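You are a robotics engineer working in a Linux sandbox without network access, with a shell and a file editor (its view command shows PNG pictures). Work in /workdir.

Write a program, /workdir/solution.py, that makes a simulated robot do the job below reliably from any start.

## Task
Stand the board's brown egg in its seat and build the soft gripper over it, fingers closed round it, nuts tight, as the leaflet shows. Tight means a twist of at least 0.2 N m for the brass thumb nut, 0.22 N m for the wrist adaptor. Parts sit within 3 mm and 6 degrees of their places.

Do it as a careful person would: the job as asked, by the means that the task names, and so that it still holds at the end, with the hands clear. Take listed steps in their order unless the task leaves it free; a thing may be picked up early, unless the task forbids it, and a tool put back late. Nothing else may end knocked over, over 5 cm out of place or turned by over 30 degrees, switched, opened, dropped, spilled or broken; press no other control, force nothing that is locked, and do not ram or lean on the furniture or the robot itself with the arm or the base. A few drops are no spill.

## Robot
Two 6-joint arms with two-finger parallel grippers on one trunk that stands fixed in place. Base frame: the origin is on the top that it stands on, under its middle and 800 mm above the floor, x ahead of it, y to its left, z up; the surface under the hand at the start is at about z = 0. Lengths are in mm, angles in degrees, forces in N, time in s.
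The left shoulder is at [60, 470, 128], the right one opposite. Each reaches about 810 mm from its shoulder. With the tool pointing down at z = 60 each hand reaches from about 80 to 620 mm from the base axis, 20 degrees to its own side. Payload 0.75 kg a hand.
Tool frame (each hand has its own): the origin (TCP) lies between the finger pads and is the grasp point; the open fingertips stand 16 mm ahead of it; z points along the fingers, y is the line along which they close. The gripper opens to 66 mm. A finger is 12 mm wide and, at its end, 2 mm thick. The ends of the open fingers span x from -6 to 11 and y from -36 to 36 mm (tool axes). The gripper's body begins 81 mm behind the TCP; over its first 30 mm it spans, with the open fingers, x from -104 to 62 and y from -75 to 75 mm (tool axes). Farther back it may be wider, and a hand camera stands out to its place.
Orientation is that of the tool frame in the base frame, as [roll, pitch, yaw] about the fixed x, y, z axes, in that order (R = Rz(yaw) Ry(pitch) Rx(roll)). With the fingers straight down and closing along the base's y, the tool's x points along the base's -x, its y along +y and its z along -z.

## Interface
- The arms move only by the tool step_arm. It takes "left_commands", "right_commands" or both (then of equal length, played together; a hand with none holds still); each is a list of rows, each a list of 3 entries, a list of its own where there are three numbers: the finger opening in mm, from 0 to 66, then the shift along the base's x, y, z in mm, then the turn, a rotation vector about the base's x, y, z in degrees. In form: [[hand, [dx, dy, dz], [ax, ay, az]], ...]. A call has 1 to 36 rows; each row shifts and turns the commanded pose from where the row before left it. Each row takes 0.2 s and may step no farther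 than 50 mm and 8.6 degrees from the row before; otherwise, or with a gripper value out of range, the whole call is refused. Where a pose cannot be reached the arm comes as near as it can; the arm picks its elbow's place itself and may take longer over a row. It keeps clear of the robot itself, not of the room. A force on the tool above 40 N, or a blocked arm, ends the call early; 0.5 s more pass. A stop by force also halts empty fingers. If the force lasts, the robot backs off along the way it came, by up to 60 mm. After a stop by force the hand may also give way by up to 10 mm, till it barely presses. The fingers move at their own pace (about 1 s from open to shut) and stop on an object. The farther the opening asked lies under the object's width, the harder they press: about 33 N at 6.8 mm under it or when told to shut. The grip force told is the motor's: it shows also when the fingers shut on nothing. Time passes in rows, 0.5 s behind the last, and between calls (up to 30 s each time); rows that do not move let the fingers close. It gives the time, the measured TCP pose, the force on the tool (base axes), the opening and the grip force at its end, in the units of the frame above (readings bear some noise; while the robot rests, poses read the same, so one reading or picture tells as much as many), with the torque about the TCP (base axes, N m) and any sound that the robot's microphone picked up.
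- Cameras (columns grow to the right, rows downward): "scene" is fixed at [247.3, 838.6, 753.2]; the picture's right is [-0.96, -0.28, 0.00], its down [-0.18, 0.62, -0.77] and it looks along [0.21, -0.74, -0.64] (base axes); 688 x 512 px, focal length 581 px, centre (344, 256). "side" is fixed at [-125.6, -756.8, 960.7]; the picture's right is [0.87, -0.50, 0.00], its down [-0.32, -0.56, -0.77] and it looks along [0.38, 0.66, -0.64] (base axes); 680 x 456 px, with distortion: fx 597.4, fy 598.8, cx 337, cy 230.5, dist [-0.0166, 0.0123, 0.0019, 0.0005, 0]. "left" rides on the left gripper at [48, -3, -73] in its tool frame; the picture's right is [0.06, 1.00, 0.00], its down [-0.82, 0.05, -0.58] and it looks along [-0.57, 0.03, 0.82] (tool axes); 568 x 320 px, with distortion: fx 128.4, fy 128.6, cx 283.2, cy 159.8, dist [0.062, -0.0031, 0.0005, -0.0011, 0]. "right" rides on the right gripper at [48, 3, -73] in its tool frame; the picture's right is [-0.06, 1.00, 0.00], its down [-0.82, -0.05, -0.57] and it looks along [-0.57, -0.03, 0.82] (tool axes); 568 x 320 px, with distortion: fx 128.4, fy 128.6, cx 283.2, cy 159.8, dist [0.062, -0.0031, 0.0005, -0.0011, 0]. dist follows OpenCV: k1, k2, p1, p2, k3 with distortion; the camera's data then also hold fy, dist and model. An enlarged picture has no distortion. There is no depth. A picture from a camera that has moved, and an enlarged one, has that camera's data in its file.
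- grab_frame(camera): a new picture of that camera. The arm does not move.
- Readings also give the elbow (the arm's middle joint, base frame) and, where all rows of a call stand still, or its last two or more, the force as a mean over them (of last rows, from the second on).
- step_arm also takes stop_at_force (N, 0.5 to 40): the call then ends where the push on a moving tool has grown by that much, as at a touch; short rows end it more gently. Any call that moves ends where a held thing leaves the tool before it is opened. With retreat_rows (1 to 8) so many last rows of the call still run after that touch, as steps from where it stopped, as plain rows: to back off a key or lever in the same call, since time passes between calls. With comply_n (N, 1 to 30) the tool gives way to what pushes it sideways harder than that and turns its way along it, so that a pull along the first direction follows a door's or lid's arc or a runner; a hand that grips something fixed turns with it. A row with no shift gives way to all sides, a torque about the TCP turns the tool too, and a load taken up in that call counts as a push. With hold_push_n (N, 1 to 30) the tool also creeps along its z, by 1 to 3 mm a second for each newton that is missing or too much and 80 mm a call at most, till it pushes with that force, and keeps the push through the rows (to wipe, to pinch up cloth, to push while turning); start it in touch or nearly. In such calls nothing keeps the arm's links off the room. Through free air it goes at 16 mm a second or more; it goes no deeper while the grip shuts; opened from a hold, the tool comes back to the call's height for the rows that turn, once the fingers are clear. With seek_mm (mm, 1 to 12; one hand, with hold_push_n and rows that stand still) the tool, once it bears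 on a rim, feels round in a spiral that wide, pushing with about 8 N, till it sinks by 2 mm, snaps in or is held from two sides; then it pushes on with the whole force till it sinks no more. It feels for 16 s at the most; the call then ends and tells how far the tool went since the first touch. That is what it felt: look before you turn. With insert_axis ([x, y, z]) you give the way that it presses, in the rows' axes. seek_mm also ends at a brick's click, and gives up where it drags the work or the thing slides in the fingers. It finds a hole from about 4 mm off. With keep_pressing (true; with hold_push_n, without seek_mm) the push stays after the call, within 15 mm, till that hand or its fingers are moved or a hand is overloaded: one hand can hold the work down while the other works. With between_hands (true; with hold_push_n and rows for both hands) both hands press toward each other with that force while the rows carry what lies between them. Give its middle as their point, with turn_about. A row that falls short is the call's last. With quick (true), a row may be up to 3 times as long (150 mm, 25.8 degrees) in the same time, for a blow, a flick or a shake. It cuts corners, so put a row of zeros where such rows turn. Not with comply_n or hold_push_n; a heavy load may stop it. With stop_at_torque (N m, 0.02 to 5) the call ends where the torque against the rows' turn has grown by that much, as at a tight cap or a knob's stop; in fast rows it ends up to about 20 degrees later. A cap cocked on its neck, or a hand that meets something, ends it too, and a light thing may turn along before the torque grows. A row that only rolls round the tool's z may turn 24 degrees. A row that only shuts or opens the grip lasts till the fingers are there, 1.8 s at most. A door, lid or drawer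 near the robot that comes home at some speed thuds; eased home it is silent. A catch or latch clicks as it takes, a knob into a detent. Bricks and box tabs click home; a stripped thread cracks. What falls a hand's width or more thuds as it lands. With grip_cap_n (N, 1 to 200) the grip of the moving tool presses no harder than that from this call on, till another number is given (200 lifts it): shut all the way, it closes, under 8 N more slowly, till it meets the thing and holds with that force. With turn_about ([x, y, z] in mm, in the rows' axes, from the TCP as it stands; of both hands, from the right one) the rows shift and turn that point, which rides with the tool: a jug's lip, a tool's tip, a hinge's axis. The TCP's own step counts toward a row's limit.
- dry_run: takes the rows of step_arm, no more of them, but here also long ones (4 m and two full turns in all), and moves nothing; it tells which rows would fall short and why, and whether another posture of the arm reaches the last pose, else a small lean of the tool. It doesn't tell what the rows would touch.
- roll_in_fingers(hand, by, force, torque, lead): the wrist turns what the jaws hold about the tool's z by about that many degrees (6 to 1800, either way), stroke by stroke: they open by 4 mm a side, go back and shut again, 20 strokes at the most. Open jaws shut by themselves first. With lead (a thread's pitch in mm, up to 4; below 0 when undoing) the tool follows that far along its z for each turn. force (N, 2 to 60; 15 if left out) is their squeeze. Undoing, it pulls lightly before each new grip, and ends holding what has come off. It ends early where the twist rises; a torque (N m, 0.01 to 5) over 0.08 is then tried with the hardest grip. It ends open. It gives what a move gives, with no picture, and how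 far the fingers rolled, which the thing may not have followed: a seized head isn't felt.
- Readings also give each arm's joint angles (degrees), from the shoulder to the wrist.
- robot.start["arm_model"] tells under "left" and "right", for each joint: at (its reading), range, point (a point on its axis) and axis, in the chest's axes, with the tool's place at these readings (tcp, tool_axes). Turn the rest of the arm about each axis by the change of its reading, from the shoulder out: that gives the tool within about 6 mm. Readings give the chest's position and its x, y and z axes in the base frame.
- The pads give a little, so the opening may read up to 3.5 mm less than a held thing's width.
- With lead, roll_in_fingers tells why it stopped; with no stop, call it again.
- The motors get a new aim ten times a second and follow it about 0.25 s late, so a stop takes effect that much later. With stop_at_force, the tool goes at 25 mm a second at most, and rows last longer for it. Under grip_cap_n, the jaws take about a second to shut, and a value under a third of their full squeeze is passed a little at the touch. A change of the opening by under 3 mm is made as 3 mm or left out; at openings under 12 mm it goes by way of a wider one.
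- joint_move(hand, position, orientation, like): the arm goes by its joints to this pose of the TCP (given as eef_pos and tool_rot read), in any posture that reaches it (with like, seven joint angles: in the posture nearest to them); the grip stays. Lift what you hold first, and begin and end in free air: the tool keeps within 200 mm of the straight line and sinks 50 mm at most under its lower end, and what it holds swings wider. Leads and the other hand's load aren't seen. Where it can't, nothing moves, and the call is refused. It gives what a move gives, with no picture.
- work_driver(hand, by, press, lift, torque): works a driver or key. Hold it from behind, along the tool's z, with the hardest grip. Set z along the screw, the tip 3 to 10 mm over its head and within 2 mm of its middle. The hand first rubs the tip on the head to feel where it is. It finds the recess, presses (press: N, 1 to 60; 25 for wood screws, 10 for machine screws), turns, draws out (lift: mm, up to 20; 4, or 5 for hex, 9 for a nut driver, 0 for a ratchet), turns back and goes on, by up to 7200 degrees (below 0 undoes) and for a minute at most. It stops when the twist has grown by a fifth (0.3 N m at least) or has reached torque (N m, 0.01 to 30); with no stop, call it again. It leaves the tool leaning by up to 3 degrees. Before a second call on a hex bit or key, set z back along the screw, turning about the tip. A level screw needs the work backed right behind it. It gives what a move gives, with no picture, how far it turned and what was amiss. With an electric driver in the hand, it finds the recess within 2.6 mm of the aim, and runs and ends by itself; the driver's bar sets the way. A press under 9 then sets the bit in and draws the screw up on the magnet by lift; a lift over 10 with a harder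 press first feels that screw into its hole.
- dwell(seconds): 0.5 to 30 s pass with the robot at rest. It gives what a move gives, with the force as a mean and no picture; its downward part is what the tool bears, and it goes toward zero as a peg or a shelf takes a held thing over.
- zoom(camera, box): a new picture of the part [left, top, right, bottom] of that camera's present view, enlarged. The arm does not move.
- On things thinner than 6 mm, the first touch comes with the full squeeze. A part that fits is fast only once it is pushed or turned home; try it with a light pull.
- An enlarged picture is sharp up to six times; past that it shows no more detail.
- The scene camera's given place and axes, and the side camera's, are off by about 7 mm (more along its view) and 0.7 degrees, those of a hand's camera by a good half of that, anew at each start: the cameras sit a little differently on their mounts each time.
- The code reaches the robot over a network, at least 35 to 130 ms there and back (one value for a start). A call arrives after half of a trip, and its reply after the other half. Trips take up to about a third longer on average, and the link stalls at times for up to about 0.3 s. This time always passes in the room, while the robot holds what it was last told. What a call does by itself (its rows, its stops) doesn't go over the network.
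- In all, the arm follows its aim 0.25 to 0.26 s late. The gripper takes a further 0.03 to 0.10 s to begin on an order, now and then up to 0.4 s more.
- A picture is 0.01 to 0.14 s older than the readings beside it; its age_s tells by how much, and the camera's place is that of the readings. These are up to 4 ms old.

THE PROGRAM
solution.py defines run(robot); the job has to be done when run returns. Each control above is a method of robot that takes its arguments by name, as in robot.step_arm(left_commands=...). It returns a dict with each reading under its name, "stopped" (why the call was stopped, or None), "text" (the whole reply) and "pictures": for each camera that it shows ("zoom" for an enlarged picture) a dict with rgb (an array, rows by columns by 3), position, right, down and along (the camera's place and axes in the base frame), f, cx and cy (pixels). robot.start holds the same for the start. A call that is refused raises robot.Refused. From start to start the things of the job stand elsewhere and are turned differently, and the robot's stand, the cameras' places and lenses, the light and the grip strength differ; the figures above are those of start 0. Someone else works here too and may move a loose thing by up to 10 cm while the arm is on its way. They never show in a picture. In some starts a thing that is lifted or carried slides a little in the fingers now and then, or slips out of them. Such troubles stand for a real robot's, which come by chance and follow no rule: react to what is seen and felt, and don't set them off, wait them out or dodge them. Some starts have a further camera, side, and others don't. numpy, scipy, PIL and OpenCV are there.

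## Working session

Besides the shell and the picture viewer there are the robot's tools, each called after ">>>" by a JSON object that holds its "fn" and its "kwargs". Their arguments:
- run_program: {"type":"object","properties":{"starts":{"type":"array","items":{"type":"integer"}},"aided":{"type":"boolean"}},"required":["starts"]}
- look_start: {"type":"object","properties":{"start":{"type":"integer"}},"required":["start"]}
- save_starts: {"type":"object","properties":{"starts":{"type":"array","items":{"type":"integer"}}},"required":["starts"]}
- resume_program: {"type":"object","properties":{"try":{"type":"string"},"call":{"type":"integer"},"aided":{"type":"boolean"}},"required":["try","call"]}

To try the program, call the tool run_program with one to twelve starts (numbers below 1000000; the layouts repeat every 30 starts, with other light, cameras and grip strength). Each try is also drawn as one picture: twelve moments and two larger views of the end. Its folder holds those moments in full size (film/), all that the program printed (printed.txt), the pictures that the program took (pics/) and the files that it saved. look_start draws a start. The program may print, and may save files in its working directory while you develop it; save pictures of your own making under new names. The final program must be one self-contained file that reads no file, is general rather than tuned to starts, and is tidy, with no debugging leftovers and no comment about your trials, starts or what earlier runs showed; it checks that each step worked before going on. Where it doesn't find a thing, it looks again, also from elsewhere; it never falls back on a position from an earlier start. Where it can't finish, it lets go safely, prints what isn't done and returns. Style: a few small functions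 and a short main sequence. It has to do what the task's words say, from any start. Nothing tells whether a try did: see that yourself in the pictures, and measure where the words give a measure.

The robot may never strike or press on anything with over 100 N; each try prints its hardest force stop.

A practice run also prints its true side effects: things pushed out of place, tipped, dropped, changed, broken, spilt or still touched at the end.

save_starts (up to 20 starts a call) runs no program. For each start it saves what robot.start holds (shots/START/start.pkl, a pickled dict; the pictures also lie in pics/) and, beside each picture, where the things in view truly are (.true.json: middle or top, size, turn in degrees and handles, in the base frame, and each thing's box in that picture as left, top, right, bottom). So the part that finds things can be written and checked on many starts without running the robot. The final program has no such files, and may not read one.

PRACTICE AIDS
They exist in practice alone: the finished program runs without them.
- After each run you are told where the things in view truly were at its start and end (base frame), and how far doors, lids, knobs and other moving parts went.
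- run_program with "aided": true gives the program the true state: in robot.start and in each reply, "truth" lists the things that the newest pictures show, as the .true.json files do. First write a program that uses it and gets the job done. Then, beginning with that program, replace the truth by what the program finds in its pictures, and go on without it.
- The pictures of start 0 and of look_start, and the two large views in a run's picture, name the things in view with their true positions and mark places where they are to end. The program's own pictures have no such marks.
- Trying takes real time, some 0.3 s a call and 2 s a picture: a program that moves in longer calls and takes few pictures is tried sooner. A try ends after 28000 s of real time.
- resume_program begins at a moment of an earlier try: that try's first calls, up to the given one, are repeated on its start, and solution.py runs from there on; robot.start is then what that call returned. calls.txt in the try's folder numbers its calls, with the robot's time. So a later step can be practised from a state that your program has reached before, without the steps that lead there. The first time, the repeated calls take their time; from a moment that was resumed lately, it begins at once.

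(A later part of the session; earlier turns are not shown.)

```bash
cd /workdir; sed -n '/^SEAT/,/^PALM/p' src/b_shapes.py | head -60; grep -n "EGG\|SEAT\|FINGER" src/b_shapes.py; cat dev/hooks.py
```

```text
SEAT = Shape().rod(17.9, 0, 27.9, 'black').hole(16.5, 27.9, 1).hole(5.2, 0, -1).done()
SEAT_FOOT = Shape().block(arc(17.9), 0, 27.9).hole(5.2, 0, -1).done()
NUT = Shape(.7).rod(7.95, .2, 5.3, 'brass').rod(12.7, 5.3, 14.8, 'brass').hole(4.45, 14.8, 1).hole(4.45, .2, -1).done()
RING = Shape(.5).rod(8, .3, 9.7, 'blue').hole(4.35, 9.7, 1).hole(4.35, .3, -1).done()
ADAPTOR = Shape().rod(21, .3, 17.5, 'metal').rod(20.2, 17.5, 29.8, 'metal', rims=(-1,)).rod(6.85, 29.8, 32.7, 'brass')
ADAPTOR = ADAPTOR.pin(3.45, 32.7, 44.7, 'brass', taper=(1, 2)).hole(4.4, .3, -1).done(16)
COUPLING = Shape(.6).rod(7.4, .3, 13.7, 'metal').rod(7.9, 13.7, 25.6, 'blue').hole(4.65, .3, -1).done(18)


152:SPARE_EGG = (-61, 358)
153:BOARD_EDGE, MAT_EDGE, EGG_REST = rect(-115, 144.5, -300, 300), rect(-122, 298, -307, 404), (-80.3, 258)
159:    shape.circle(23, 14, (1, 1), EGG_REST).hole(19, 14, 1, EGG_REST)
161:        shape.block(np.r_[arc(23, a, a + 60), arc(21, a, a + 60, step=60)] + EGG_REST, 0, 14, 'metal')
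236:EGG, PALM, MANIFOLD, FINGER = egg_shape(), palm_shape(), manifold_shape(), finger_shape()
237:SEAT = Shape().rod(17.9, 0, 27.9, 'black').hole(16.5, 27.9, 1).hole(5.2, 0, -1).done()
238:SEAT_FOOT = Shape().block(arc(17.9), 0, 27.9).hole(5.2, 0, -1).done()
# ---- development aids
import pickle, os, time as _time
def overlay(view, items, scale=1, colour=(0,255,0)):
    im = cv2.resize(view.rgb, None, fx=scale, fy=scale, interpolation=cv2.INTER_CUBIC)
    for k,(shape, T, owner) in enumerate(items):
        uv = np.round((view.marks(shape, T, owner).pixels + .5) * scale - .5).astype(int)
        im[uv[:,1].clip(0,im.shape[0]-1), uv[:,0].clip(0,im.shape[1]-1)] = colour[k] if isinstance(colour,list) else colour
    return im
class Fake:
    def __init__(s, start): s.start = start
import sys, io
_G = globals()
class _P(pickle.Pickler):
    def persistent_id(s, o):
        if isinstance(o, Shape):
            for k, v in _G.items():
                if v is o and k.isupper(): return k
        if type(o).__name__ == 'Kind':
            return 'KIND:' + o.name
        if o is _G.get('_ROBOT', _P): return 'ROBOT'
class _U(pickle.Unpickler):
    def persistent_load(s, k):
        if k.startswith('KIND:'): return KINDS[k[5:]]
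        return _G.get('_ROBOT') if k == 'ROBOT' else _G[k]
    def find_class(s, m, n):
        if m == 'SOL': return _G[n]
        return super().find_class(m, n)
def _vget(s):
    d = dict(s.__dict__); d['image'] = None; d['maps'] = {}; d['rgb'] = cv2.imencode('.png', s.rgb)[1]; return d
def _vset(s, d):
    s.__dict__.update(d); s.rgb = cv2.imdecode(s.rgb, 1); s.image = cv2.GaussianBlur(np.sqrt(s.rgb.astype(np.float32) + 4) * 16, (0, 0), .8)
View.__getstate__, View.__setstate__ = _vget, _vset
import types
_M = sys.modules['SOL'] = types.ModuleType('SOL')
for _k, _v in list(_G.items()):
    if isinstance(_v, type) and _v.__module__ in (View.__module__, 'SOL') and not _k.startswith('_'):
        setattr(_M, _k, _v)
for _v in list(vars(_M).values()):
    if isinstance(_v, type): _v.__module__ = 'SOL'
def save(obj, name):
    with open(name, 'wb') as f: _P(f).dump(obj)
def load(name):
    with open(name, 'rb') as f: return _U(f).load()
np.set_printoptions(suppress=True, linewidth=190, precision=1)
_LOG = []
def log(*a):
    if not _LOG: _LOG.append(open('log.txt', 'a'))
    _LOG[0].write(' '.join(map(str, a)) + '\n'); _LOG[0].flush()
WALL = {}; _KEYS = set(); _T0 = _time.time()
class Spy:
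    """Counts calls and keeps the last reply."""
    def __init__(s, robot, n=0): s.r, s.n, s.start, s.Refused, s.last, s.time = robot, n, robot.start, robot.Refused, None, 0
    def __getattr__(s, k):
        def call(**kw):
            t = _time.time(); r = getattr(s.r, k)(**kw); w = WALL.setdefault(k, [0, 0, 0]); w[0] += 1; w[1] += _time.time() - t; w[2] += r.get('time', s.time) - (s.time or r.get('time', 0)); s.n += 1; s.last = r; s.time = r.get('time', s.time)
            if r.get('truth'):
                s.__dict__['truth'] = r['truth']; th = r['truth']; th = th.get('things', []) if isinstance(th, dict) else th
                for t in th:
                    if t.get('name') == 'test egg' and t['centre'][2] > 70 and t.get('tilt', 0) != _G.get('_TILT'):
                        _G['_TILT'] = t.get('tilt', 0); log('   EGG', s.n, 't %.0f' % s.time, k, 'tilt', _G['_TILT'], t['centre'], t['yaw'])
            for key in r:
                if 'sound' in key or 'heard' in key: log('   SOUND', s.n, key, r[key])
            if 'truth' not in k and k == 'step_arm' and not any('sound' in key or 'heard' in key for key in r):
                for line in r.get('text', '').split('\n'):
                    if any(w in line for w in ('crack', 'thud', 'click', 'heard', 'sound')): log('   SOUND', s.n, line[:150])
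            return r
        return call
_send = Arm.send
def _spied_send(s, path, *a, **k):
    q0 = s.q.copy(); r = _send(s, path, *a, **k); goal = np.reshape(path, (-1, 6))[-1]
    if r or abs(goal - s.q).max() > 4.5 or _G.get('VERBOSE', 0) > 2:
        log('   send', s.robot.n, s.name, len(np.reshape(path, (-1, 6))), 'rows from', q0, 'to', goal, 'miss', s.q - goal, 'F', s.force, r, s.robot.last['text'][:400].replace('\n', ' | ') if abs(goal - s.q).max() > 5 else '')
    return r
Arm.send = _spied_send
def shot(view, things, tag=''):
    im = overlay(view, [(t.shape, t.world(), t) for t in things], colour=[(255,0,255)] * (len(things) - 1) + [(0,255,0)])
    n = _G['_ROBOT'].n
    os.makedirs('o', exist_ok=True); cv2.imwrite('o/%04d_%s.jpg' % (n, tag), im[..., ::-1])
_observe = Cell.observe
_FITS = []
def _spied_observe(s, thing, view, least=.5, pushes=(0,)):
    d = np.sqrt(np.diag(s.belief.doubt(thing, view.camera)).clip(0)); del _FITS[:]
    r = _observe(s, thing, view, least, pushes)
    if _G.get('_ROBOT') is not None:
        name = thing.kind.name if hasattr(thing, 'kind') else 'stand' if thing is s.stand else 'board' if thing is s.board else 'station' if thing is s.station else 'jaws'
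        minor = name in ('station', 'jaws'); loosepart = hasattr(thing, 'kind') and not thing.placed
        if (_FITS or loosepart) and (_G.get('VERBOSE', 0) > minor or not r and not minor):
            log('   see', s.robot.n, view.camera.name, name, r, ' / '.join('score %.2f seen %d sur %.0f' % (f.score, f.seen, surprise(f, D)) for f, D in _FITS), 'step', _FITS and _FITS[-1][0].step, 'doubt', d)
        if _FITS and not minor and (name not in ('stand', 'board') and loosepart or r is False or len(_FITS) > 1 and r) or _G.get('VERBOSE', 0) > 1 and name == 'station':
            shot(view, [t for t in s.things() if t is not thing and name != 'station' and _G.get('VERBOSE')] + [thing], name + ('' if r else '_NO' if r is False else '_hid'))
    return r
Cell.observe = _spied_observe
_track = track
def track(shape, start, doubt, *a, **k):
    _FITS.append((_track(shape, start, doubt, *a, **k), doubt)); return _FITS[-1][0]
_endwise = endwise
def endwise(part, views):
    r = _endwise(part, views)
    if np.isfinite(r) and _G.get('_ROBOT') is not None: log('    endwise', part.kind.name, len(views), '%.1f' % r)
    return r
_identify = identify
def identify(shape, poses, centre, views, *a):
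    r = _identify(shape, poses, centre, views, *a)
    if _G.get('_CONFIRMING'):
        log('    identify', [k.name for k in KINDS.values() if k.shape is shape], len(poses), 'evidence %.1f score %.2f like %.2f' % (r[0], r[1].score, r[2]), 'at', move(inv(CELL.board.world()) @ r[1].pose, shape.middle), 'tilt %.0f' % angle(r[1].pose[:3, 2], Z))
        _CONFIRMING[:] = [views, _CONFIRMING[1] + [(r, shape)]]
    return r
_confirm = confirm
def confirm(cell, part):
    _G['_CONFIRMING'] = [[], []]
    try: return _confirm(cell, part)
    finally:
        views, found = _G.pop('_CONFIRMING')
        if found:
            (_, f, _), shape = max(found, key=lambda x: x[0][0]); os.makedirs('o', exist_ok=True)
            for i, v in enumerate(views):
                cv2.imwrite('o/%04d_confirm%d_%s.jpg' % (cell.robot.n, i, part.kind.name), overlay(v, [(shape, part.world() if part.sure else f.pose, part)])[..., ::-1])
            save((cell, (part, views)), 'cf_%d.pkl' % cell.robot.n)
def _wrap(name, show=None):
    f = _G[name]
    def g(*a, **k):
        r = _G['_ROBOT']; n, t = r.n, _time.process_time()
        part = [x.kind.name for x in a if isinstance(x, Part)]
        try: out = f(*a, **k)
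        except Setback as e:
            log(name, *part, 'calls %d-%d' % (n, r.n), 'SETBACK', e)
            if isinstance(a[0], Cell) and not os.path.exists('ck_%d.pkl' % r.n): save((a[0], None), 'ck_%d.pkl' % r.n)
            raise
        log(name, *part, 'calls %d-%d t %.0f cpu %.1f' % (n, r.n, r.time, _time.process_time() - t), show(out, *a) if show else '')
        return out
    _G[name] = g
def _where(c, p): return '%s tilt %.0f' % (move(inv(c.board.world()), p.centre()), angle(p.world()[:3, 2], Z))
def spy_on():
    _wrap('confirm', lambda o, c, p: _where(c, p))
    _wrap('easiest', lambda o, c, p, w: '%s %s %s theta %.0f tilt %.0f rest %s' % (o[3].kind.name, _where(c, o[3]), o[0].name, angle(o[1][:3, 2], -Z), angle((o[3].world() @ o[1])[:3, 2], -Z), None if o[2] is w else twist(o[2].way[-1])))
    for n in ('put_down', 'insert', 'slide', 'nestle', 'screw', 'tamp', 'withdraw', 'inspect', 'unload', 'recover', 'draw_out'): _wrap(n)
    _wrap('pick', lambda o, c, p, a, g: 'back %d width %.1f off %s' % (o, a.width, twist(p.local @ g)))
    _wrap('bring'); _wrap('release')
    _wrap('look_round', lambda o, c, *a: '; '.join(p.kind.name + ' ' + _where(c, p) for p in c.parts[3:] if not p.placed))
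def checkpoint(c, extra=None):
    save((c, extra), 'ck_%d.pkl' % c.robot.n); log('CHECKPOINT', c.robot.n, 't %.0f wall %.0f cpu %.0f' % (c.robot.time, _time.time() - _T0, _time.process_time()), {k: [round(x) for x in v] for k, v in WALL.items()})
def start(robot):
    """A fresh cell, or the one named in dev/resume.txt."""
    path = open('/workdir/dev/resume.txt').read().split()
    robot = _G['_ROBOT'] = Spy(robot); spy_on()
    if 'pictures' in robot.start and robot.start.get('time', 1) == 0:
        c = _G['CELL'] = Cell(robot); begin(c); checkpoint(c); return c, None
    robot.n = int(path[1]); c, extra = load('/workdir/runs/%s/ck_%s.pkl' % tuple(path))
    c.begun = True; _G['CELL'] = c
    for p in c.parts:
        if not isinstance(p.shape, Squashed): p.shape = p.kind.shape
    return c, extra
def state(arm, goal=None, tag=''):
    e = twist(inv(goal) @ arm.world() @ arm.load.local) if goal is not None else twist(arm.world())
    log('   ', tag, arm.robot.n, 'err', e, 'F', arm.force, 'T', arm.torque.round(2).tolist(), 'w %.1f' % arm.width, arm.robot.last.get('stopped'))
def first(c, name): return [p for p in c.parts if p.kind.name == name and not p.placed]

_snap = Cell.snap
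def _spied_snap(s, camera, centre=None, radius=None):
    v = _snap(s, camera, centre, radius)
    if _G.get('RECORD') is not None:
        RECORD.append(dict(n=s.robot.n, camera=camera.name, view=v, q=[a.q.copy() for a in s.arms], width=[a.width for a in s.arms], whole=centre is None))
    return v
Cell.snap = _spied_snap

_press = Arm.push
def _spied_press(s, axis, force, *a, **k):
    before, t = s.world(), s.robot.time
    r = _press(s, axis, force, *a, **k); seek = k; L = s.robot.last
    log('    press', s.robot.n, force, seek, 'went', (s.world() - before)[:3, 3], 'err', twist(inv(_G['GOAL']) @ s.load.world()) if s.load and 'GOAL' in _G else '', 'F', s.force, 'mean', L.get(s.name + '_mean force'), 'w %.1f t %.1f' % (s.width, s.robot.time - t), (r or '')[17:110])
    return r
Arm.push = _spied_press
_align = align
def align(cell, arm, site, *a, **k):
    n = cell.robot.n; _align(cell, arm, site, *a, **k); _G['GOAL'] = site.world()[-1]
    log('    align %d-%d' % (n, cell.robot.n), arm.error(arm.load.local, site.world()[-2]), 'doubt', np.sqrt(np.diag(cell.belief.doubt(arm.load, site.base)).clip(0)))
_watch, _fit = watch, fit
def watch(cell, arm, site, camera=None):
    r = _watch(cell, arm, site, camera)
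    if arm.load.kind.name == 'finger': log('    watch', cell.robot.n, camera and camera.name, r, arm.error(arm.load.local, site.world()[-1]), 'F', arm.force, 'stand', twist(cell.stand.local))
    return r
_holds, _inspect = Site.holds, inspect
def _spied_holds(s, part):
    r = _holds(s, part)
    if norm(s.gap(part)) < 25 and _G.get('_ROBOT') is not None: log('    holds', _G['_ROBOT'].n, r, 'short %.1f' % s.shortfall(part), 'misfit %.1f mm %.1f deg' % s.misfit(part))
    return r
Site.holds = _spied_holds
def inspect(cell, part, site):
    try: return _inspect(cell, part, site)
    finally: log('    misfit %.1f mm %.1f deg' % site.misfit(part), twist(inv(site.matching(part).world()[-1]) @ part.world()), 'doubt', np.sqrt(np.diag(cell.belief.doubt(part, part.parent)).clip(0)), 'stand', twist(cell.stand.local)[[0, 1, 5]], 'board', twist(cell.board.local)[[0, 1, 5]])
def fit(cell, name, base, way, *a, **k):
    count = _G.setdefault('COUNT', {}); count[name] = count.get(name, 0) + 1
    done = [p for p in cell.parts if p.placed and p.kind.name == name]
    if name in _G.get('SKIP', ()): return
    if len(done) >= count[name]:
        return min(done, key=lambda p: norm((inv(base.world()) @ p.world())[:2, 3] - way[-1][:2, 3]))
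    log('FIT', name, count[name]); r = _fit(cell, name, base, way, *a, **k); checkpoint(cell); return r
def report(c, part, base, goal):
    e = twist(inv(base.world() @ goal) @ part.world())
    log('  REPORT', part.kind.name, e[:3], 'tilt %.1f' % angle((base.world() @ goal)[:3, 2], part.world()[:3, 2]), 'turn', e[3:], 'doubt', np.sqrt(np.diag(c.belief.doubt(part, base)).clip(0)))
def view_from(c, folder, k):
    import json, glob
    f = glob.glob('/workdir/runs/%s/pics/%03d_*.png' % (folder, k))[0]
    p = json.load(open(f[:-3] + 'json')); p['rgb'] = cv2.imread(f)[..., ::-1].copy(); v = View(p)
    best = None
    for arm in c.arms:
        q = joint_angles(arm.shoulder, arm.side, v.told @ inv(arm.camera.mounts[0]))
        if arm.name in p.get('camera', p.get('of', 'left')): arm.q = q; return c.stamp(v, arm.camera)

_enter = enter
def enter(arm, site, *a, **k):
    start, axis = site.world()[-2], site.axis()
    c0 = arm.correct; trail = []
    def spy(*a, **k):
        r = c0(*a, **k); e = twist(inv(start) @ arm.load.world()); trail.append('%.1f,%.1f,%.1f|%.0f' % (*e[:3], arm.bearing(axis))); return r
    arm.correct = spy
    try: r = _enter(arm, site, *a, **k)
    finally: del arm.correct
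    log('    enter', r, '  '.join(trail)); return r

_wind, _tighten, _best = wind, tighten, best_stroke
_TRAIL = []
def _tq(arm, S):
    e = (inv(S) @ arm.world() @ pose(at=PINCH))[:3, 3]
    return '[%.1f,%.1f,%.1f F%.0f,%.0f,%.0f T%.2f/%.2f w%.1f]' % (*e, *arm.force, -arm.torque @ arm.reading[:3, 2], arm.torque[2], arm.width)
def wind(arm, held, axis, *a, **k):
    c = _G['CELL']; S = c.board.world() @ _G['HOME'] if 'HOME' in _G else axis
    t0 = _tq(arm, axis); r = _wind(arm, held, axis, *a, **k); e = inv(axis) @ arm.world() @ held
    log('    wind', arm.robot.n, 't %.0f' % arm.robot.time, t0, '->', _tq(arm, axis), 'tilt %.1f' % angle(e[:3, 2], Z), 'stand', twist(c.stand.local)[[0, 1, 5]], 'h %.1f' % (inv(c.stand.world()) @ axis)[2, 3], (r or '')[17:70]); return r
def tighten(arm, axis, *a, **k):
    s0 = arm.follow; trail = []
    def spy(*a, **k):
        r = s0(*a, **k); trail.append(_tq(arm, axis)); return r
    arm.follow = spy
    try: r = _tighten(arm, axis, *a, **k)
    finally: del arm.follow
    log('    tighten', arm.robot.n, '%.2f' % r, ' '.join(trail)); return r
def best_stroke(cell, arm, part):
    r = _best(cell, arm, part); log('    stroke', arm.name, 'worth %.1f lean %.0f angle %.0f' % (r[0], angle(r[1][0, :3, 2], -Z) if len(r[1]) else 0, STEP * (len(r[1]) - 1))); return r
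def last_view(c, folder, arm):
    """The enlarged picture that was taken nearest to where the arm stands."""
    import json, glob
    at = (arm.reading @ arm.camera.mounts[0])[:3, 3]
    f = min(glob.glob('/workdir/runs/%s/pics/*zoom.json' % folder), key=lambda f: norm(json.load(open(f))['position'] - at))
    p = json.load(open(f)); p['rgb'] = cv2.imread(f[:-4] + 'png')[..., ::-1].copy()
    return c.stamp(View(p), arm.camera)

_JOB = {'egg seat': 'seat', 'test egg': 'egg', 'gripper palm': 'palm', 'seal ring': 'ring', 'air manifold': 'manifold', 'brass thumb nut': 'nut', 'wrist adaptor': 'adaptor', 'inlet coupling': 'coupling', 'bellows finger': 'finger', 'trial stand': 'stand'}
def log_truth(cell, tag='', only=None):
    things = cell.robot.__dict__.get('truth')
    if not things: return
    if isinstance(things, dict): things = things.get('things', [])
    things = [t for t in things if t.get('name') in _JOB]; o = cell.stand.world()[:3, 3] * (1, 1, 0)
    for t in things:
        if t['name'] == 'trial stand': o = (np.array(t['centre']) - move(about(Z, t['yaw']), 16 * X)) * (1, 1, 0)
    log('    TRUTH', tag, '; '.join('%s %s y%d t%d' % (_JOB[t['name']], (np.array(t['centre']) - o * (t['name'] != 'trial stand')).round().astype(int).tolist(), t['yaw'], t.get('tilt', 0)) for t in things if norm((np.array(t['centre']) - o)[:2]) < 110 or _JOB[t['name']] == only))
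_inspect2, _confirm2, _pinch = inspect, confirm, pinch
def inspect(cell, part, site):
    try: return _inspect2(cell, part, site)
    finally: log_truth(cell, 'inspect')
_lead, _bearing = Arm.lead, Arm.bearing
def _spied_lead(s, held, goals, *a, **k):
    seen = []
    s.bearing = lambda axis: seen.append(_bearing(s, axis)) or seen[-1]
    try: return _lead(s, held, goals, *a, **k)
    finally:
        del s.bearing
        if max(seen, default=0) > 5: log('    lead', s.robot.n, s.name, 'bearing', np.array(seen), 'F', s.force, 'q', s.q)
Arm.lead = _spied_lead
def pinch(part, arm, grip, *a):
    n = arm.robot.n
    try: return _pinch(part, arm, grip, *a)
    finally:
        if not a: log('    pinch %d-%d' % (n, arm.robot.n), arm.error(inv(grip), part.world()), 'w %.1f' % arm.width, 'q', arm.q)
```

```bash
cd /workdir; sed -n 150,245p src/b_shapes.py; ls runs/048_start127/o | grep -i egg | head -30; ls runs/047_start119 runs/047_start119/film
```

```text
POSTS = thrice([(70, 0)])
RACK_SLOTS = [(100, y) for y in (-256, -200, -144)]
SPARE_EGG = (-61, 358)
BOARD_EDGE, MAT_EDGE, EGG_REST = rect(-115, 144.5, -300, 300), rect(-122, 298, -307, 404), (-80.3, 258)


def add_board(shape):
    """The board with its rack and egg rest. The origin lies on the board, under the middle of the stand."""
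    shape.plate(BOARD_EDGE, -8, 0).plate(rect(120, 126, -285, -115), 0, 122, 'metal')
    shape.circle(23, 14, (1, 1), EGG_REST).hole(19, 14, 1, EGG_REST)
    for a in range(0, 360, 60):
        shape.block(np.r_[arc(23, a, a + 60), arc(21, a, a + 60, step=60)] + EGG_REST, 0, 14, 'metal')
    ends = [-285] + [y + side for _, y in RACK_SLOTS for side in (-11.25, 11.25)] + [-115]
    for a, b in zip(ends[::2], ends[1::2]):
        shape.plate(rect(74, 120, a, b), 116, 122, 'metal')
    return shape


def add_stand(shape):
    foot = np.vstack([arc(18, 0, 345, post, 15) for post in POSTS] + [arc(56, 0, 345, step=15)])
    shape.plate(foot[ConvexHull(foot).vertices], 0, 12, 'metal').pin(4.8, 12, 22, 'metal')
    for post in POSTS:
        shape.rod(8, 12, 152, 'metal', post).pin(4, 152, 174, 'metal', post)
    return shape


def egg_shape():
    a = np.linspace(.01, np.pi - .01, 120)
    up = -np.cos(a)
    profile = np.c_[21.5 * np.sin(a) * (1 - .09 * up - .02 * up * up), 28.5 * (1 + up)]
    return Ovoid(9).lathe(profile, 'shell', rims=()).done()


def palm_shape():
    shape, tine = Shape(1.5), np.array([(32, -16), (56, -16), (56, -10.5), (52, -6.5), (28.8, -6.5)])
    fork = turned(np.vstack([tine, tine[::-1] * (1, -1)]), 60)
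    shape.rim(thrice(np.vstack([arc(12, -90, 90, (70, 0), 20), arc(35.8, 19.6, 33.4), fork,
                                arc(35.8, 86.6, 100.4)])), 0, 8).block(arc(28.8), 0, 8, 'white')
    for a, post in zip((0, 120, 240), POSTS):
        shape.block(turned([*arc(12, -90, 90, (70, 0), 45), (0, 12), (0, -12)], a), 0, 8, 'white')
        shape.hole(4.6, 8, 1, post)
        for side in (1, -1):
            shape.block(turned(np.r_[tine[1:4], [(15, -6.5), (15, -16)]] * (1, side), a + 60), 0, 8, 'white')
    return shape.rod(9, 8, 32, 'white').pin(4, 32, 58).done(6)


def manifold_shape():
    shape = Shape(1.5).block(arc(22), 0, 12, 'white').hole(4.8, 12, 1)
    shape.rim(thrice(np.vstack([arc(11, -90, 90, (40, 0), 20), arc(22, 30, 90, step=15)])), 0, 12)
    for a in (0, 120, 240):
        shape.block(turned([*arc(11, -90, 90, (40, 0), 45), (0, 11), (0, -11)], a), 0, 12, 'white')
        shape.hole(5.1, 12, 1, turned((40, 0), a))
    return shape.done()


def finger_shape():
    """The head, barb and flange of a bellows finger. The bellows hang below and curl toward -x."""
    shape = Shape().plate(rect(-10.7, 10.7, -13.5, 13.5), 0, 16, 'white').pin(4, 16, 35, 'brass', taper=(1.5, 3))
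    shape.plate(rect(-10.3, 10.3, -9.7, 9.7), -17, -9.5, 'white').block(rect(-10, 10, -6, 6), -9.5, 0)
    spine = [(0, -17), (0, -40), (-2, -63), (-6, -86), (-12, -107)]
    for ends in zip(spine, spine[1:]):
        shape.solid([(x + dx, y, z) for x, z in ends for dx in (-9, 10) for y in (-10, 10)], 'white')
    return shape.done(8)


@lru_cache(64)
def jaws_shape(opening):
    """The two fingers of a hand in the tool frame, with the parts of the hand that its camera sees."""
    shape = Shape()
    for side in (1, -1):
        def place(*points):
            return (np.array(points, float) + (0, opening / 2, 0)) * (1, side, 1)
        near, far, heel, back, root = place((9.03, -.1, 15.25), (-.81, -.1, 15.25), (9.03, 1.6, 15.25),
                                            (21.01, 27.74, -44), (-26.32, 7.11, -55))
        shape.line(near, far, (0, -side, 1)).line(near, heel, (1, 0, 1))
        shape.line(heel, back, (1, side, .5)).line(far, root, (-1, -side, 0))
        shape.solid([near, far, heel, far + heel - near, back, root, *place((22, 5.5, -44), (-26, 23, -55))],
                    'black')
        shape.solid(place(*[(x, y, z) for x, z in arc(10.8, 0, 345, (17.83, -51.81), 15) for y in (6, 45)]))
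        shape.solid(place(*[(x, y, z) for x in (-26, 20) for y in (7, 45) for z in (-50, -80)]))
    return shape.block(rect(-60, 25, -90, 90), -90, -70).done()


BOARD, STAND = add_board(Shape(3)).done(), add_stand(Shape(2)).done()
MAT = Shape(4).plate(MAT_EDGE, -23, -8).done()
STATION = add_stand(add_board(Shape(4))).plate(MAT_EDGE, -23, -8).done()
EGG, PALM, MANIFOLD, FINGER = egg_shape(), palm_shape(), manifold_shape(), finger_shape()
SEAT = Shape().rod(17.9, 0, 27.9, 'black').hole(16.5, 27.9, 1).hole(5.2, 0, -1).done()
SEAT_FOOT = Shape().block(arc(17.9), 0, 27.9).hole(5.2, 0, -1).done()
NUT = Shape(.7).rod(7.95, .2, 5.3, 'brass').rod(12.7, 5.3, 14.8, 'brass').hole(4.45, 14.8, 1).hole(4.45, .2, -1).done()
RING = Shape(.5).rod(8, .3, 9.7, 'blue').hole(4.35, 9.7, 1).hole(4.35, .3, -1).done()
ADAPTOR = Shape().rod(21, .3, 17.5, 'metal').rod(20.2, 17.5, 29.8, 'metal', rims=(-1,)).rod(6.85, 29.8, 32.7, 'brass')
ADAPTOR = ADAPTOR.pin(3.45, 32.7, 44.7, 'brass', taper=(1, 2)).hole(4.4, .3, -1).done(16)
COUPLING = Shape(.6).rod(7.4, .3, 13.7, 'metal').rod(7.9, 13.7, 25.6, 'blue').hole(4.65, .3, -1).done(18)


0117_confirm0_egg.jpg
0117_confirm1_egg.jpg
0117_egg.jpg
0121_egg.jpg
0126_egg.jpg
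0133_egg.jpg
0136_egg.jpg
0140_egg.jpg
0143_egg.jpg
0144_egg.jpg
0156_egg.jpg
0157_egg.jpg
0169_egg.jpg
0170_egg.jpg
0182_egg.jpg
0185_egg.jpg
0188_egg.jpg
runs/047_start119:
calls.txt
cf_1071.pkl
cf_110.pkl
cf_1212.pkl
cf_1311.pkl
cf_1384.pkl
cf_1452.pkl
cf_1528.pkl
cf_1577.pkl
cf_1629.pkl
cf_171.pkl
cf_1775.pkl
cf_1855.pkl
cf_1906.pkl
cf_247.pkl
cf_310.pkl
cf_41.pkl
cf_527.pkl
cf_685.pkl
ck_104.pkl
ck_1062.pkl
ck_1105.pkl
ck_1206.pkl
ck_1304.pkl
ck_1378.pkl
ck_138.pkl
ck_1446.pkl
ck_1519.pkl
ck_1568.pkl
ck_1618.pkl
ck_1767.pkl
ck_1845.pkl
ck_1896.pkl
ck_1937.pkl
ck_241.pkl
ck_304.pkl
ck_35.pkl
ck_521.pkl
ck_679.pkl
ck_859.pkl
ck_932.pkl
film
film.png
log.txt
o
pics
printed.txt
solution.py

runs/047_start119/film:
00_0s.png
01_92s.png
02_159s.png
03_255s.png
04_391s.png
05_604s.png
06_974s.png
07_1203s.png
08_1473s.png
09_1823s.png
10_2113s.png
11_2422s.png
```

```bash
cd /workdir; cat src/g_cell.py src/f_space.py
```

```text
# -------------------------------------------------------------------------------------------- work cell

BOARD_TOP = 23
PARKED = np.array([-8, -30, 95, 0, 95, 0.])
GAZE = pose((0, -6, 0), (48, 0, -73))
NUDGED, PUSHED, MOVED = (0, 3), (0, 4, 20), (0, 4, 20, 70)


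class Camera(Thing):
    """A camera, fixed in the room or riding on an arm."""

    def __init__(self, robot, name, arm=None):
        self.name, self.first = name, View(robot.start['pictures'][name])
        super().__init__(None, self.first.told if arm is None else inv(arm.reading) @ self.first.told, arm)
        self.mounts, self.colours = [self.local], []

    def board_colour(self):
        return np.median(np.vstack(self.colours or [self.first.rgb[::9, ::9].reshape(-1, 3)]), 0)

    def box(self, centre, radius):
        """The part of the picture that shows a ball, at most six times enlarged."""
        size, middle = self.first.size, move(inv(self.world()), centre)
        pixels = self.first.project(middle + radius * np.r_[np.eye(3), -np.eye(3)])
        half = size / 2 * np.clip((np.ptp(pixels, axis=0) / size).max(), 1 / 6, 1)
        middle = np.clip((pixels.min(0) + pixels.max(0)) / 2, half, size - half)
        return np.r_[middle - half, middle + half].round(1).tolist()


class Cell:
    """The robot with all that it knows of the things about it. It can look and move."""

    def __init__(self, robot):
        self.robot, self.belief, self.parts, self.refuted, self.begun = robot, Belief(), [], [], False
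        self.arms = [Arm(robot, name) for name in ('left', 'right')]
        self.fixed = [Camera(robot, name) for name in robot.start['pictures'] if name not in ('left', 'right')]
        for camera in self.fixed:
            self.belief.reset(camera, spread([8, 8, 12], [.8] * 3))
        for arm in self.arms:
            self.belief.reset(arm, spread([4] * 3, [.4, .4, .1], [.8, .8, .8, 2.5, 2.5, 2.5], PLAY))
            arm.camera = self.belief.reset(Camera(robot, arm.name, arm), spread([3.5] * 3, [.3] * 3))
            arm.jaws = self.belief.reset(Thing(None, np.eye(4), arm), np.zeros((6, 6)))
        self.board = Thing(BOARD, np.eye(4), None, (.45, .45, .05, .01, .01, .08))
        self.mat = Thing(MAT, np.eye(4), self.board)
        self.stand = Thing(STAND, np.eye(4), self.board, (.5, .5, .03, .03, .03, .4))
        self.station = Thing(STATION, np.eye(4), self.board)
        self.site, self.mishaps, self.chance = None, 0, np.random.default_rng(0)

    def things(self):
        return [self.board, self.stand, self.mat] + self.parts

    def support(self, point):
        """What a loose thing at this point lies on."""
        return self.board if within(BOARD_EDGE, move(inv(self.board.world()), point)) else self.mat

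    def other(self, arm):
        return self.arms[arm is self.arms[0]]

    def whim(self, *shape):
        """Chance costs that grow with the setbacks, so that a step isn't tried the same way again."""
        return min(self.mishaps, 3) * self.chance.random(shape)

    def stamp(self, view, camera):
        """Gives a view the present beliefs about its camera and about what may block it."""
        view.camera, view.pose = camera, camera.world()
        view.robot = [(arm.jaws, *body) for arm in self.arms for body in arm.bodies()[:1 if arm is camera.parent else 4]]
        view.on_board = inv(self.board.world()) @ view.pose
        return self.refresh(view)

    def refresh(self, view):
        """Brings an older view up to date with the things known now."""
        view.pose = self.board.world() @ view.on_board
        view.blockers = [(t, t.shape, t.world()) for t in self.things()] + view.robot + [(self, TRUNK, pose())]
        return view

    def snap(self, camera, centre=None, radius=None):
        """A new picture: the whole of it, or a ball enlarged."""
        if centre is None:
            view = View(self.robot.grab_frame(camera=camera.name)['pictures'][camera.name])
        else:
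            view = View(self.robot.zoom(camera=camera.name, box=camera.box(centre, radius))['pictures']['zoom'])
        arm = camera.parent
        if arm is not None:
            camera.mounts.append(inv(arm.reading) @ view.told)
            mount = camera.mounts[0] @ untwist(np.median(twist(inv(camera.mounts[0]) @ camera.mounts), 0))
            arm.q = joint_angles(arm.shoulder, arm.side, view.told @ inv(mount))
            kept, play = np.exp(-arm.travel / 25), slice(arm.span.stop - 6, arm.span.stop)
            arm.errors[12:], arm.travel = arm.errors[12:] * kept, 0
            self.belief.cov[play] *= kept
            self.belief.cov[:, play] *= kept
            self.belief.cov[play, play] += spread(PLAY) * (1 - kept ** 2)
        return self.stamp(view, camera)

    def observe(self, thing, view, least=.5, pushes=(0,)):
        """Looks for a thing where it is believed to be, then as if it had had ever larger pushes, and learns from it.

        Tells whether it was there, or None if the view hardly shows that place.
        """
        camera, before = self.stamp(view, view.camera).camera, self.belief.cov.copy()
        if thing.shape is STATION:
            view.blockers = view.blockers[3:]
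        seen = view.marks(thing.shape, thing.world(), thing).weights.sum()
        for k, push in enumerate(push for push in pushes if seen > np.clip(5 * push, 8, 100)):
            self.belief.jolt(thing, push)
            doubt = self.belief.doubt(thing, camera)
            fit = track(thing.shape, thing.world(), doubt, view, thing)
            if fit.score - surprise(fit, doubt) / 300 > least + .03 * k and fit.seen > 8 and surprise(fit, doubt) < 40:
                self.belief.learn(thing, camera, fit)
                self.stamp(view, camera)
                return True
            self.belief.cov = before.copy()
        return None if seen <= max(8, .4 * view.marks(thing.shape, thing.world(), blocked=False).weights.sum()) else False

    def clearance(self, arm, opening=None, without=(), bodies=(), laden=True):
        """A function that tells the free room of the arm and its load at given joint angles."""
        placed = [(t.shape, t.world()) for t in self.things() if t not in without and t is not arm.load]
        obstacles = Obstacles([*placed, *bodies, (SURROUNDINGS, self.mat.world()), (TRUNK, pose())])
        return lambda q: obstacles.clearance(*arm.spheres(q, opening, laden))

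    def airspace(self, arm):
        """Like clearance, with the other arm as well, and with the height over the loose things beside it."""
        near, low = self.clearance(arm, bodies=self.other(arm).bodies()), Obstacles([(CEILING, self.mat.world())])
        return lambda q: np.stack([near(q), low.clearance(*arm.spheres(q))], -1)

    def travel(self, arm, goal, space):
        """Takes the arm swiftly round all obstacles to these joint angles. Tells whether it got there."""
        for _ in range(3):
            route = None if arm.near(goal) else find_route(arm, goal, space, self.chance)
            if route is not None and arm.send(arm.paced(route, 200), rest=1):
                raise Setback(f'the {arm.name} arm met something')
        return arm.near(goal)

    def go(self, arm, goal):
        """Takes the arm to these joint angles, with the other arm out of the way. It creeps through tight places."""
        if goal is not PARKED:
            self.go(self.other(arm), PARKED)
        if arm.near(goal):
            return
        space = self.airspace(arm)
        for need in ((9, -99), (20, 15)):
            arm.lead(pose(), arm.tool(escape(arm, arm.q, space, need, self.chance))[1:])
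            end = escape(arm, goal, space, need, self.chance)[::-1]
            if self.travel(arm, end[0], space):
                way = inv(self.board.world()) @ arm.tool(end)
                if len(way) > 1:
                    self.bearings(self.snap(arm.camera))
                    arm.lead(pose(), self.board.world() @ way)
                return
        raise Setback(f'the {arm.name} arm has no free way')

    def delay(self, arm, q):
        """About the seconds that it takes to get there."""
        return effort(arm.q, q) + effort(self.other(arm).q, PARKED)

    def viewpoints(self, arm, target, distance, tilts):
        """Free joint angles from which the hand's camera sees a point."""
        looks = combine(spin(Z, np.arange(0, 360, 30)), spin(Y, 180. - np.array(tilts)))
        looks = combine(looks, spin(Z, np.arange(0, 360, 45)))
        q = arm.joints(pose(at=target) @ looks @ along(Z, -distance) @ inv(GAZE))
        q = q[leeway(q) > 2]
        q = q[self.clearance(arm)(q) > 20]
        centres, radii = arm.spheres(q)
        return q[(centres[..., 2] - radii).min(1) > BOARD_TOP + 70]

    def hidden(self, points, eye, without=()):
        """Which of the points the things hide from an eye."""
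        return np.any([t.shape.hides(move(inv(t.world()), points), move(inv(t.world()), eye))
                       for t in self.things() if t not in without], 0)

    def look(self, arm, centre, radius):
        """An enlarged picture from a hand's camera, whose place a whole picture has shown."""
        self.bearings(self.snap(arm.camera))
        return self.snap(arm.camera, centre, radius)

    def examine(self, centre, radius, earlier=(), without=(), arms=None):
        """A close picture of a ball, from another side than the earlier ones."""
        options, probes = [], centre + min(radius / 2, 8) * np.c_[arc(1, step=60), np.full(7, .5)]
        for arm in arms or self.arms:
            for q in self.viewpoints(arm, centre, 175 + radius, (10, 25, 40)):
                eye = (arm.tool(q) @ GAZE)[:3, 3]
                apart = min([50] + [angle(eye - centre, view.pose[:3, 3] - centre) for view in earlier])
                cost = self.delay(arm, q) - apart / 6 - min(leeway(q), 15) / 8 + 2 * self.whim()
                options.append((cost, arm, q, eye))
        options = sorted(options, key=lambda option: option[0])
        if not options:
            raise Setback('no camera gets near enough')
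        costs = []
        for cost, _, _, eye in options:
            if cost > min(costs, default=np.inf):
                break
            costs.append(cost + 25 * self.hidden(probes, eye, without).mean())
        _, arm, q, _ = options[np.argmin(costs)]
        self.go(arm, q)
        return self.look(arm, centre, radius)

    def find_station(self):
        """Finds board and stand in the first pictures, and the cameras' errors with them."""
        xs, ys, yaws = np.arange(200, 520, 6), np.arange(-330, 330, 6), np.arange(-12, 13, 3)
        places = np.stack(np.meshgrid(xs, ys, BOARD_TOP, indexing='ij'), -1)
        edges, votes = STATION.edges[::6], []
        edges = edges[edges[:, 8] >= 0]
        for turn in spin(Z, yaws):
            points, tangents = places + move(turn, edges[:, :3]), move(turn, edges[:, 3:6])
            votes.append(0)
            for view in [camera.first for camera in self.fixed]:
                pixels = view.pixel(points)
                across = (view.pixel(points + tangents) - pixels)[..., ::-1] * (1, -1)
                votes[-1] += cv2.dilate(view.support(pixels, across, 3).mean(-1), np.ones((5, 5)))
        k, i, j = np.unravel_index(np.argmax([cv2.blur(v, (5, 5)) for v in votes]), np.shape(votes))
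        self.board.local = pose(yaws[k] * Z, places[i, j, 0])
        self.belief.reset(self.board, spread(15, 15, .1, .02, .02, 2))
        self.belief.reset(self.stand, spread(1.5, 1.5, .1, .05, .05, .8))
        self.belief.reset(self.mat, spread(1, 1, .3, .02, .02, .1))
        self.belief.reset(self.station, np.zeros((6, 6)))
        for camera in self.fixed:
            self.observe(self.station, self.stamp(camera.first, camera), .6)
            self.sample_board(camera.first)
        for arm in self.arms:
            self.bearings(self.stamp(arm.camera.first, arm.camera))

    def bearings(self, view):
        """Learns from a whole picture of a hand's camera where that camera is."""
        arm = view.camera.parent
        if arm.load is None:
            arm.jaws.shape = jaws_shape(round(arm.width, 1))
            self.observe(arm.jaws, view, .7)
        for thing in (self.board, self.mat) if self.begun else [self.station]:
            self.observe(thing, view, .64, (0,) if thing is self.mat else PUSHED)
        self.review(view)
        self.sample_board(view)

    def review(self, view, also=None, pushes=PUSHED):
        """Learns from a picture where the stand and the large parts on it are. Tells whether any was seen."""
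        large = [part for part in self.parts if part.placed and part.shape in (PALM, MANIFOLD)]
        things = dict.fromkeys(large + [self.stand] * self.begun + [also] * (also is not None))
        return any([self.observe(thing, view, .6, pushes) for thing in things])

    def regain(self):
        """Finds board and stand again from the fixed cameras, wherever they have got to."""
        for camera in self.fixed:
            self.observe(self.board, self.snap(camera), .62, MOVED)
        return any([self.review(self.snap(camera, move(self.stand.world(), 100 * Z), 190), pushes=MOVED)
                    for camera in self.fixed])

    def sample_board(self, view):
        """Notes the board's colour in a picture. All tints are judged by it."""
        spots = move(self.board.world(), grid(rect(-105, 140, -290, 295), 20, 1))
        u, v = view.pixel(spots[view.shows(spots)]).astype(int).T
        if len(u) > 30 and len(view.camera.colours) < 12:
            view.camera.colours.append(view.rgb[v, u])

    def survey(self, spots):
        """Pictures from the hands' cameras that show each spot from two sides, as far as that can be."""
        views, options = [], []
        targets = np.unique((spots / (140, 170, 1000)).round(), axis=0) * (140, 170, 0) + BOARD_TOP * Z
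        for arm in self.arms:
            for q in np.vstack([self.viewpoints(arm, target, 380, (10, 30)) for target in targets]):
                eye = arm.tool(q) @ GAZE
                x, y, z = move(inv(eye), spots).T
                shown = (abs(x) < .3 * z) & (abs(y) < .7 * z) & (z < 480)
                shown[shown] = ~self.hidden(spots[shown], eye[:3, 3], self.parts)
                options.append((arm, q, shown[:, None] * unit(eye[:3, 3] - spots)))
        rays, needs = np.array([option[2] for option in options]), np.ones((len(options), len(spots)))
        while len(views) < 12:
            gains = (needs * rays.any(2)).sum(1)
            best = np.argmax(gains / [6 + self.delay(arm, q) for arm, q, _ in options])
            if gains[best] < .015 * len(spots):
                break
            arm, q, shown = options[best]
            self.go(arm, q)
            views.append(self.look(arm, move(arm.tool(q) @ GAZE, 380 * Z), 150))
            self.observe(self.board if self.begun else self.station, views[-1], .66)
            needs = np.where(shown.any(1), np.where(angle(rays, shown) > 20, needs - .6, needs * .2), needs).clip(0)
        return views


# ------------------------------------------------------------------------------------------- free space

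FAR = 25.0
SURROUNDINGS = Shape().block(rect(-900, 900, -1200, 1200), -200, -23)
SURROUNDINGS = SURROUNDINGS.block(rect(-250, 300, 420, 1000), -30, 70).block(rect(420, 800, -500, 700), -30, 300)
SURROUNDINGS = SURROUNDINGS.block(rect(-150, 300, -900, -420), -30, 30).done()
CEILING = Shape().block(rect(-320, 320, -420, 420), -30, 48).done()
TRUNK = Shape(9).rod(60, 0, 70, 'black').rod(35, 70, 700, 'black')
TRUNK = TRUNK.rod(110, 0, 90, 'black', (60, 470)).rod(110, 0, 90, 'black', (60, -470)).done()


class Obstacles:
    """The convex solids of some placed shapes."""

    def __init__(self, bodies):
        self.solids = []
        for shape, T in bodies:
            for corners, faces in zip(shape.corners, shape.faces):
                corners = move(T, corners)
                self.solids.append((corners.min(0) - FAR, corners.max(0) + FAR, (faces @ inv(T)).astype('f')))

    def clearance(self, centres, radii):
        """The least gap of each set of spheres, up to FAR."""
        order = np.argsort((centres[..., 2] - radii).ravel())
        points, radii = centres.reshape(-1, 3)[order].astype('f'), np.resize(radii, order.shape)[order].astype('f')
        (x, y, z), gaps = points.T.copy(), np.full(len(points), FAR)
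        bottoms = z - radii
        for low, high, planes in self.solids:
            k = np.searchsorted(bottoms, high[2])
            near = np.flatnonzero((abs(x[:k] - (low[0] + high[0]) / 2) < (high[0] - low[0]) / 2 + radii[:k])
                                  & (abs(y[:k] - (low[1] + high[1]) / 2) < (high[1] - low[1]) / 2 + radii[:k]))
            if len(near):
                depth = (planes[:, :3] @ points[near].T + planes[:, 3:]).max(0)
                gaps[near] = np.minimum(gaps[near], depth - radii[near])
        gaps[order] = gaps.copy()
        return gaps.reshape(centres.shape[:-1]).min(-1, initial=FAR)


def effort(a, b):
    """About the seconds that an arm needs between two sets of joint angles."""
    return norm((a - b) / (25, 30, 40, 45, 40, 45), axis=-1)


def escape(arm, q, clearance, need, rng):
    """Joint angles in short steps from q into the open, each step to the roomiest pose nearby."""
    path, room = [q], clearance(q[None])[0]
    while len(path) < 20 and (room < need).any():
        steps = unit(rng.normal(size=(160, 2, 3))) * rng.uniform((5, 0), (11, 3.5), (160, 2))[..., None]
        tools = arm.tool(path[-1]) @ pivot(-60 * Z, untwist(steps.reshape(-1, 6)))
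        q = arm.joints(tools)
        rooms = clearance(q)
        worth = 2 * np.minimum(rooms[:, 0], 4) + .5 * np.minimum(rooms[:, 0], 22) + .3 * tools[:, 2, 3]
        best = np.argmax(worth + 2 * np.minimum(leeway(q), 3))
        path.append(q[best])
        room = rooms[best]


def find_route(arm, goal, clearance, rng, margin=18):
    """Waypoints to the goal that keep clear by the margin, or by what the two ends allow. None if there are none.

    The clearance is twofold: from what is known to be there, and from the layer in which loose things lie.
    """
    ends = np.array([arm.q, goal])
    tools, spare = arm.tool(ends), np.minimum(clearance(ends), margin) - 1.5

    def free(a, b):
        q = np.linspace(a, b, int(effort(a, b) * 16) + 3)
        away = norm(arm.tool(q)[:, None, :3, 3] - tools[:, :3, 3], axis=-1, keepdims=True)
        return (clearance(q) >= np.minimum((spare + away * (.12, .45)).min(1), margin)).all()

    if free(*ends):
        return ends[1:]
    raised = arm.joints(np.r_[combine(along(Z, [40, 90, 160]), tools), combine(tools, along(Z, [-40, -90]))])
    for count in (60, 240):
        between = ends[0] + rng.uniform(-.1, 1.1, (count, 6)) * (ends[1] - ends[0])
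        nodes = np.r_[raised, between + rng.normal((0, -12, -5, 0, 0, 0), (10, 14, 16, 15, 15, 15), (count, 6))]
        nodes = nodes[leeway(nodes) > 0]
        nodes = np.r_[ends, nodes[clearance(nodes).min(1) > 0]]
        costs, checked = effort(nodes[:, None], nodes) + .3, set()
        while len(checked) < 3 * count:
            total, before = dijkstra(costs, indices=1, return_predecessors=True)
            if np.isinf(total[0]):
                break
            path = [0]
            while path[-1] != 1:
                path.append(before[path[-1]])
            for edge in zip(path, path[1:]):
                if edge not in checked and not free(*nodes[list(edge)]):
                    costs[edge] = costs[edge[::-1]] = np.inf
                checked.add(edge)
            if np.isfinite(costs[path[:-1], path[1:]]).all():
                return nodes[path[1:]]
```

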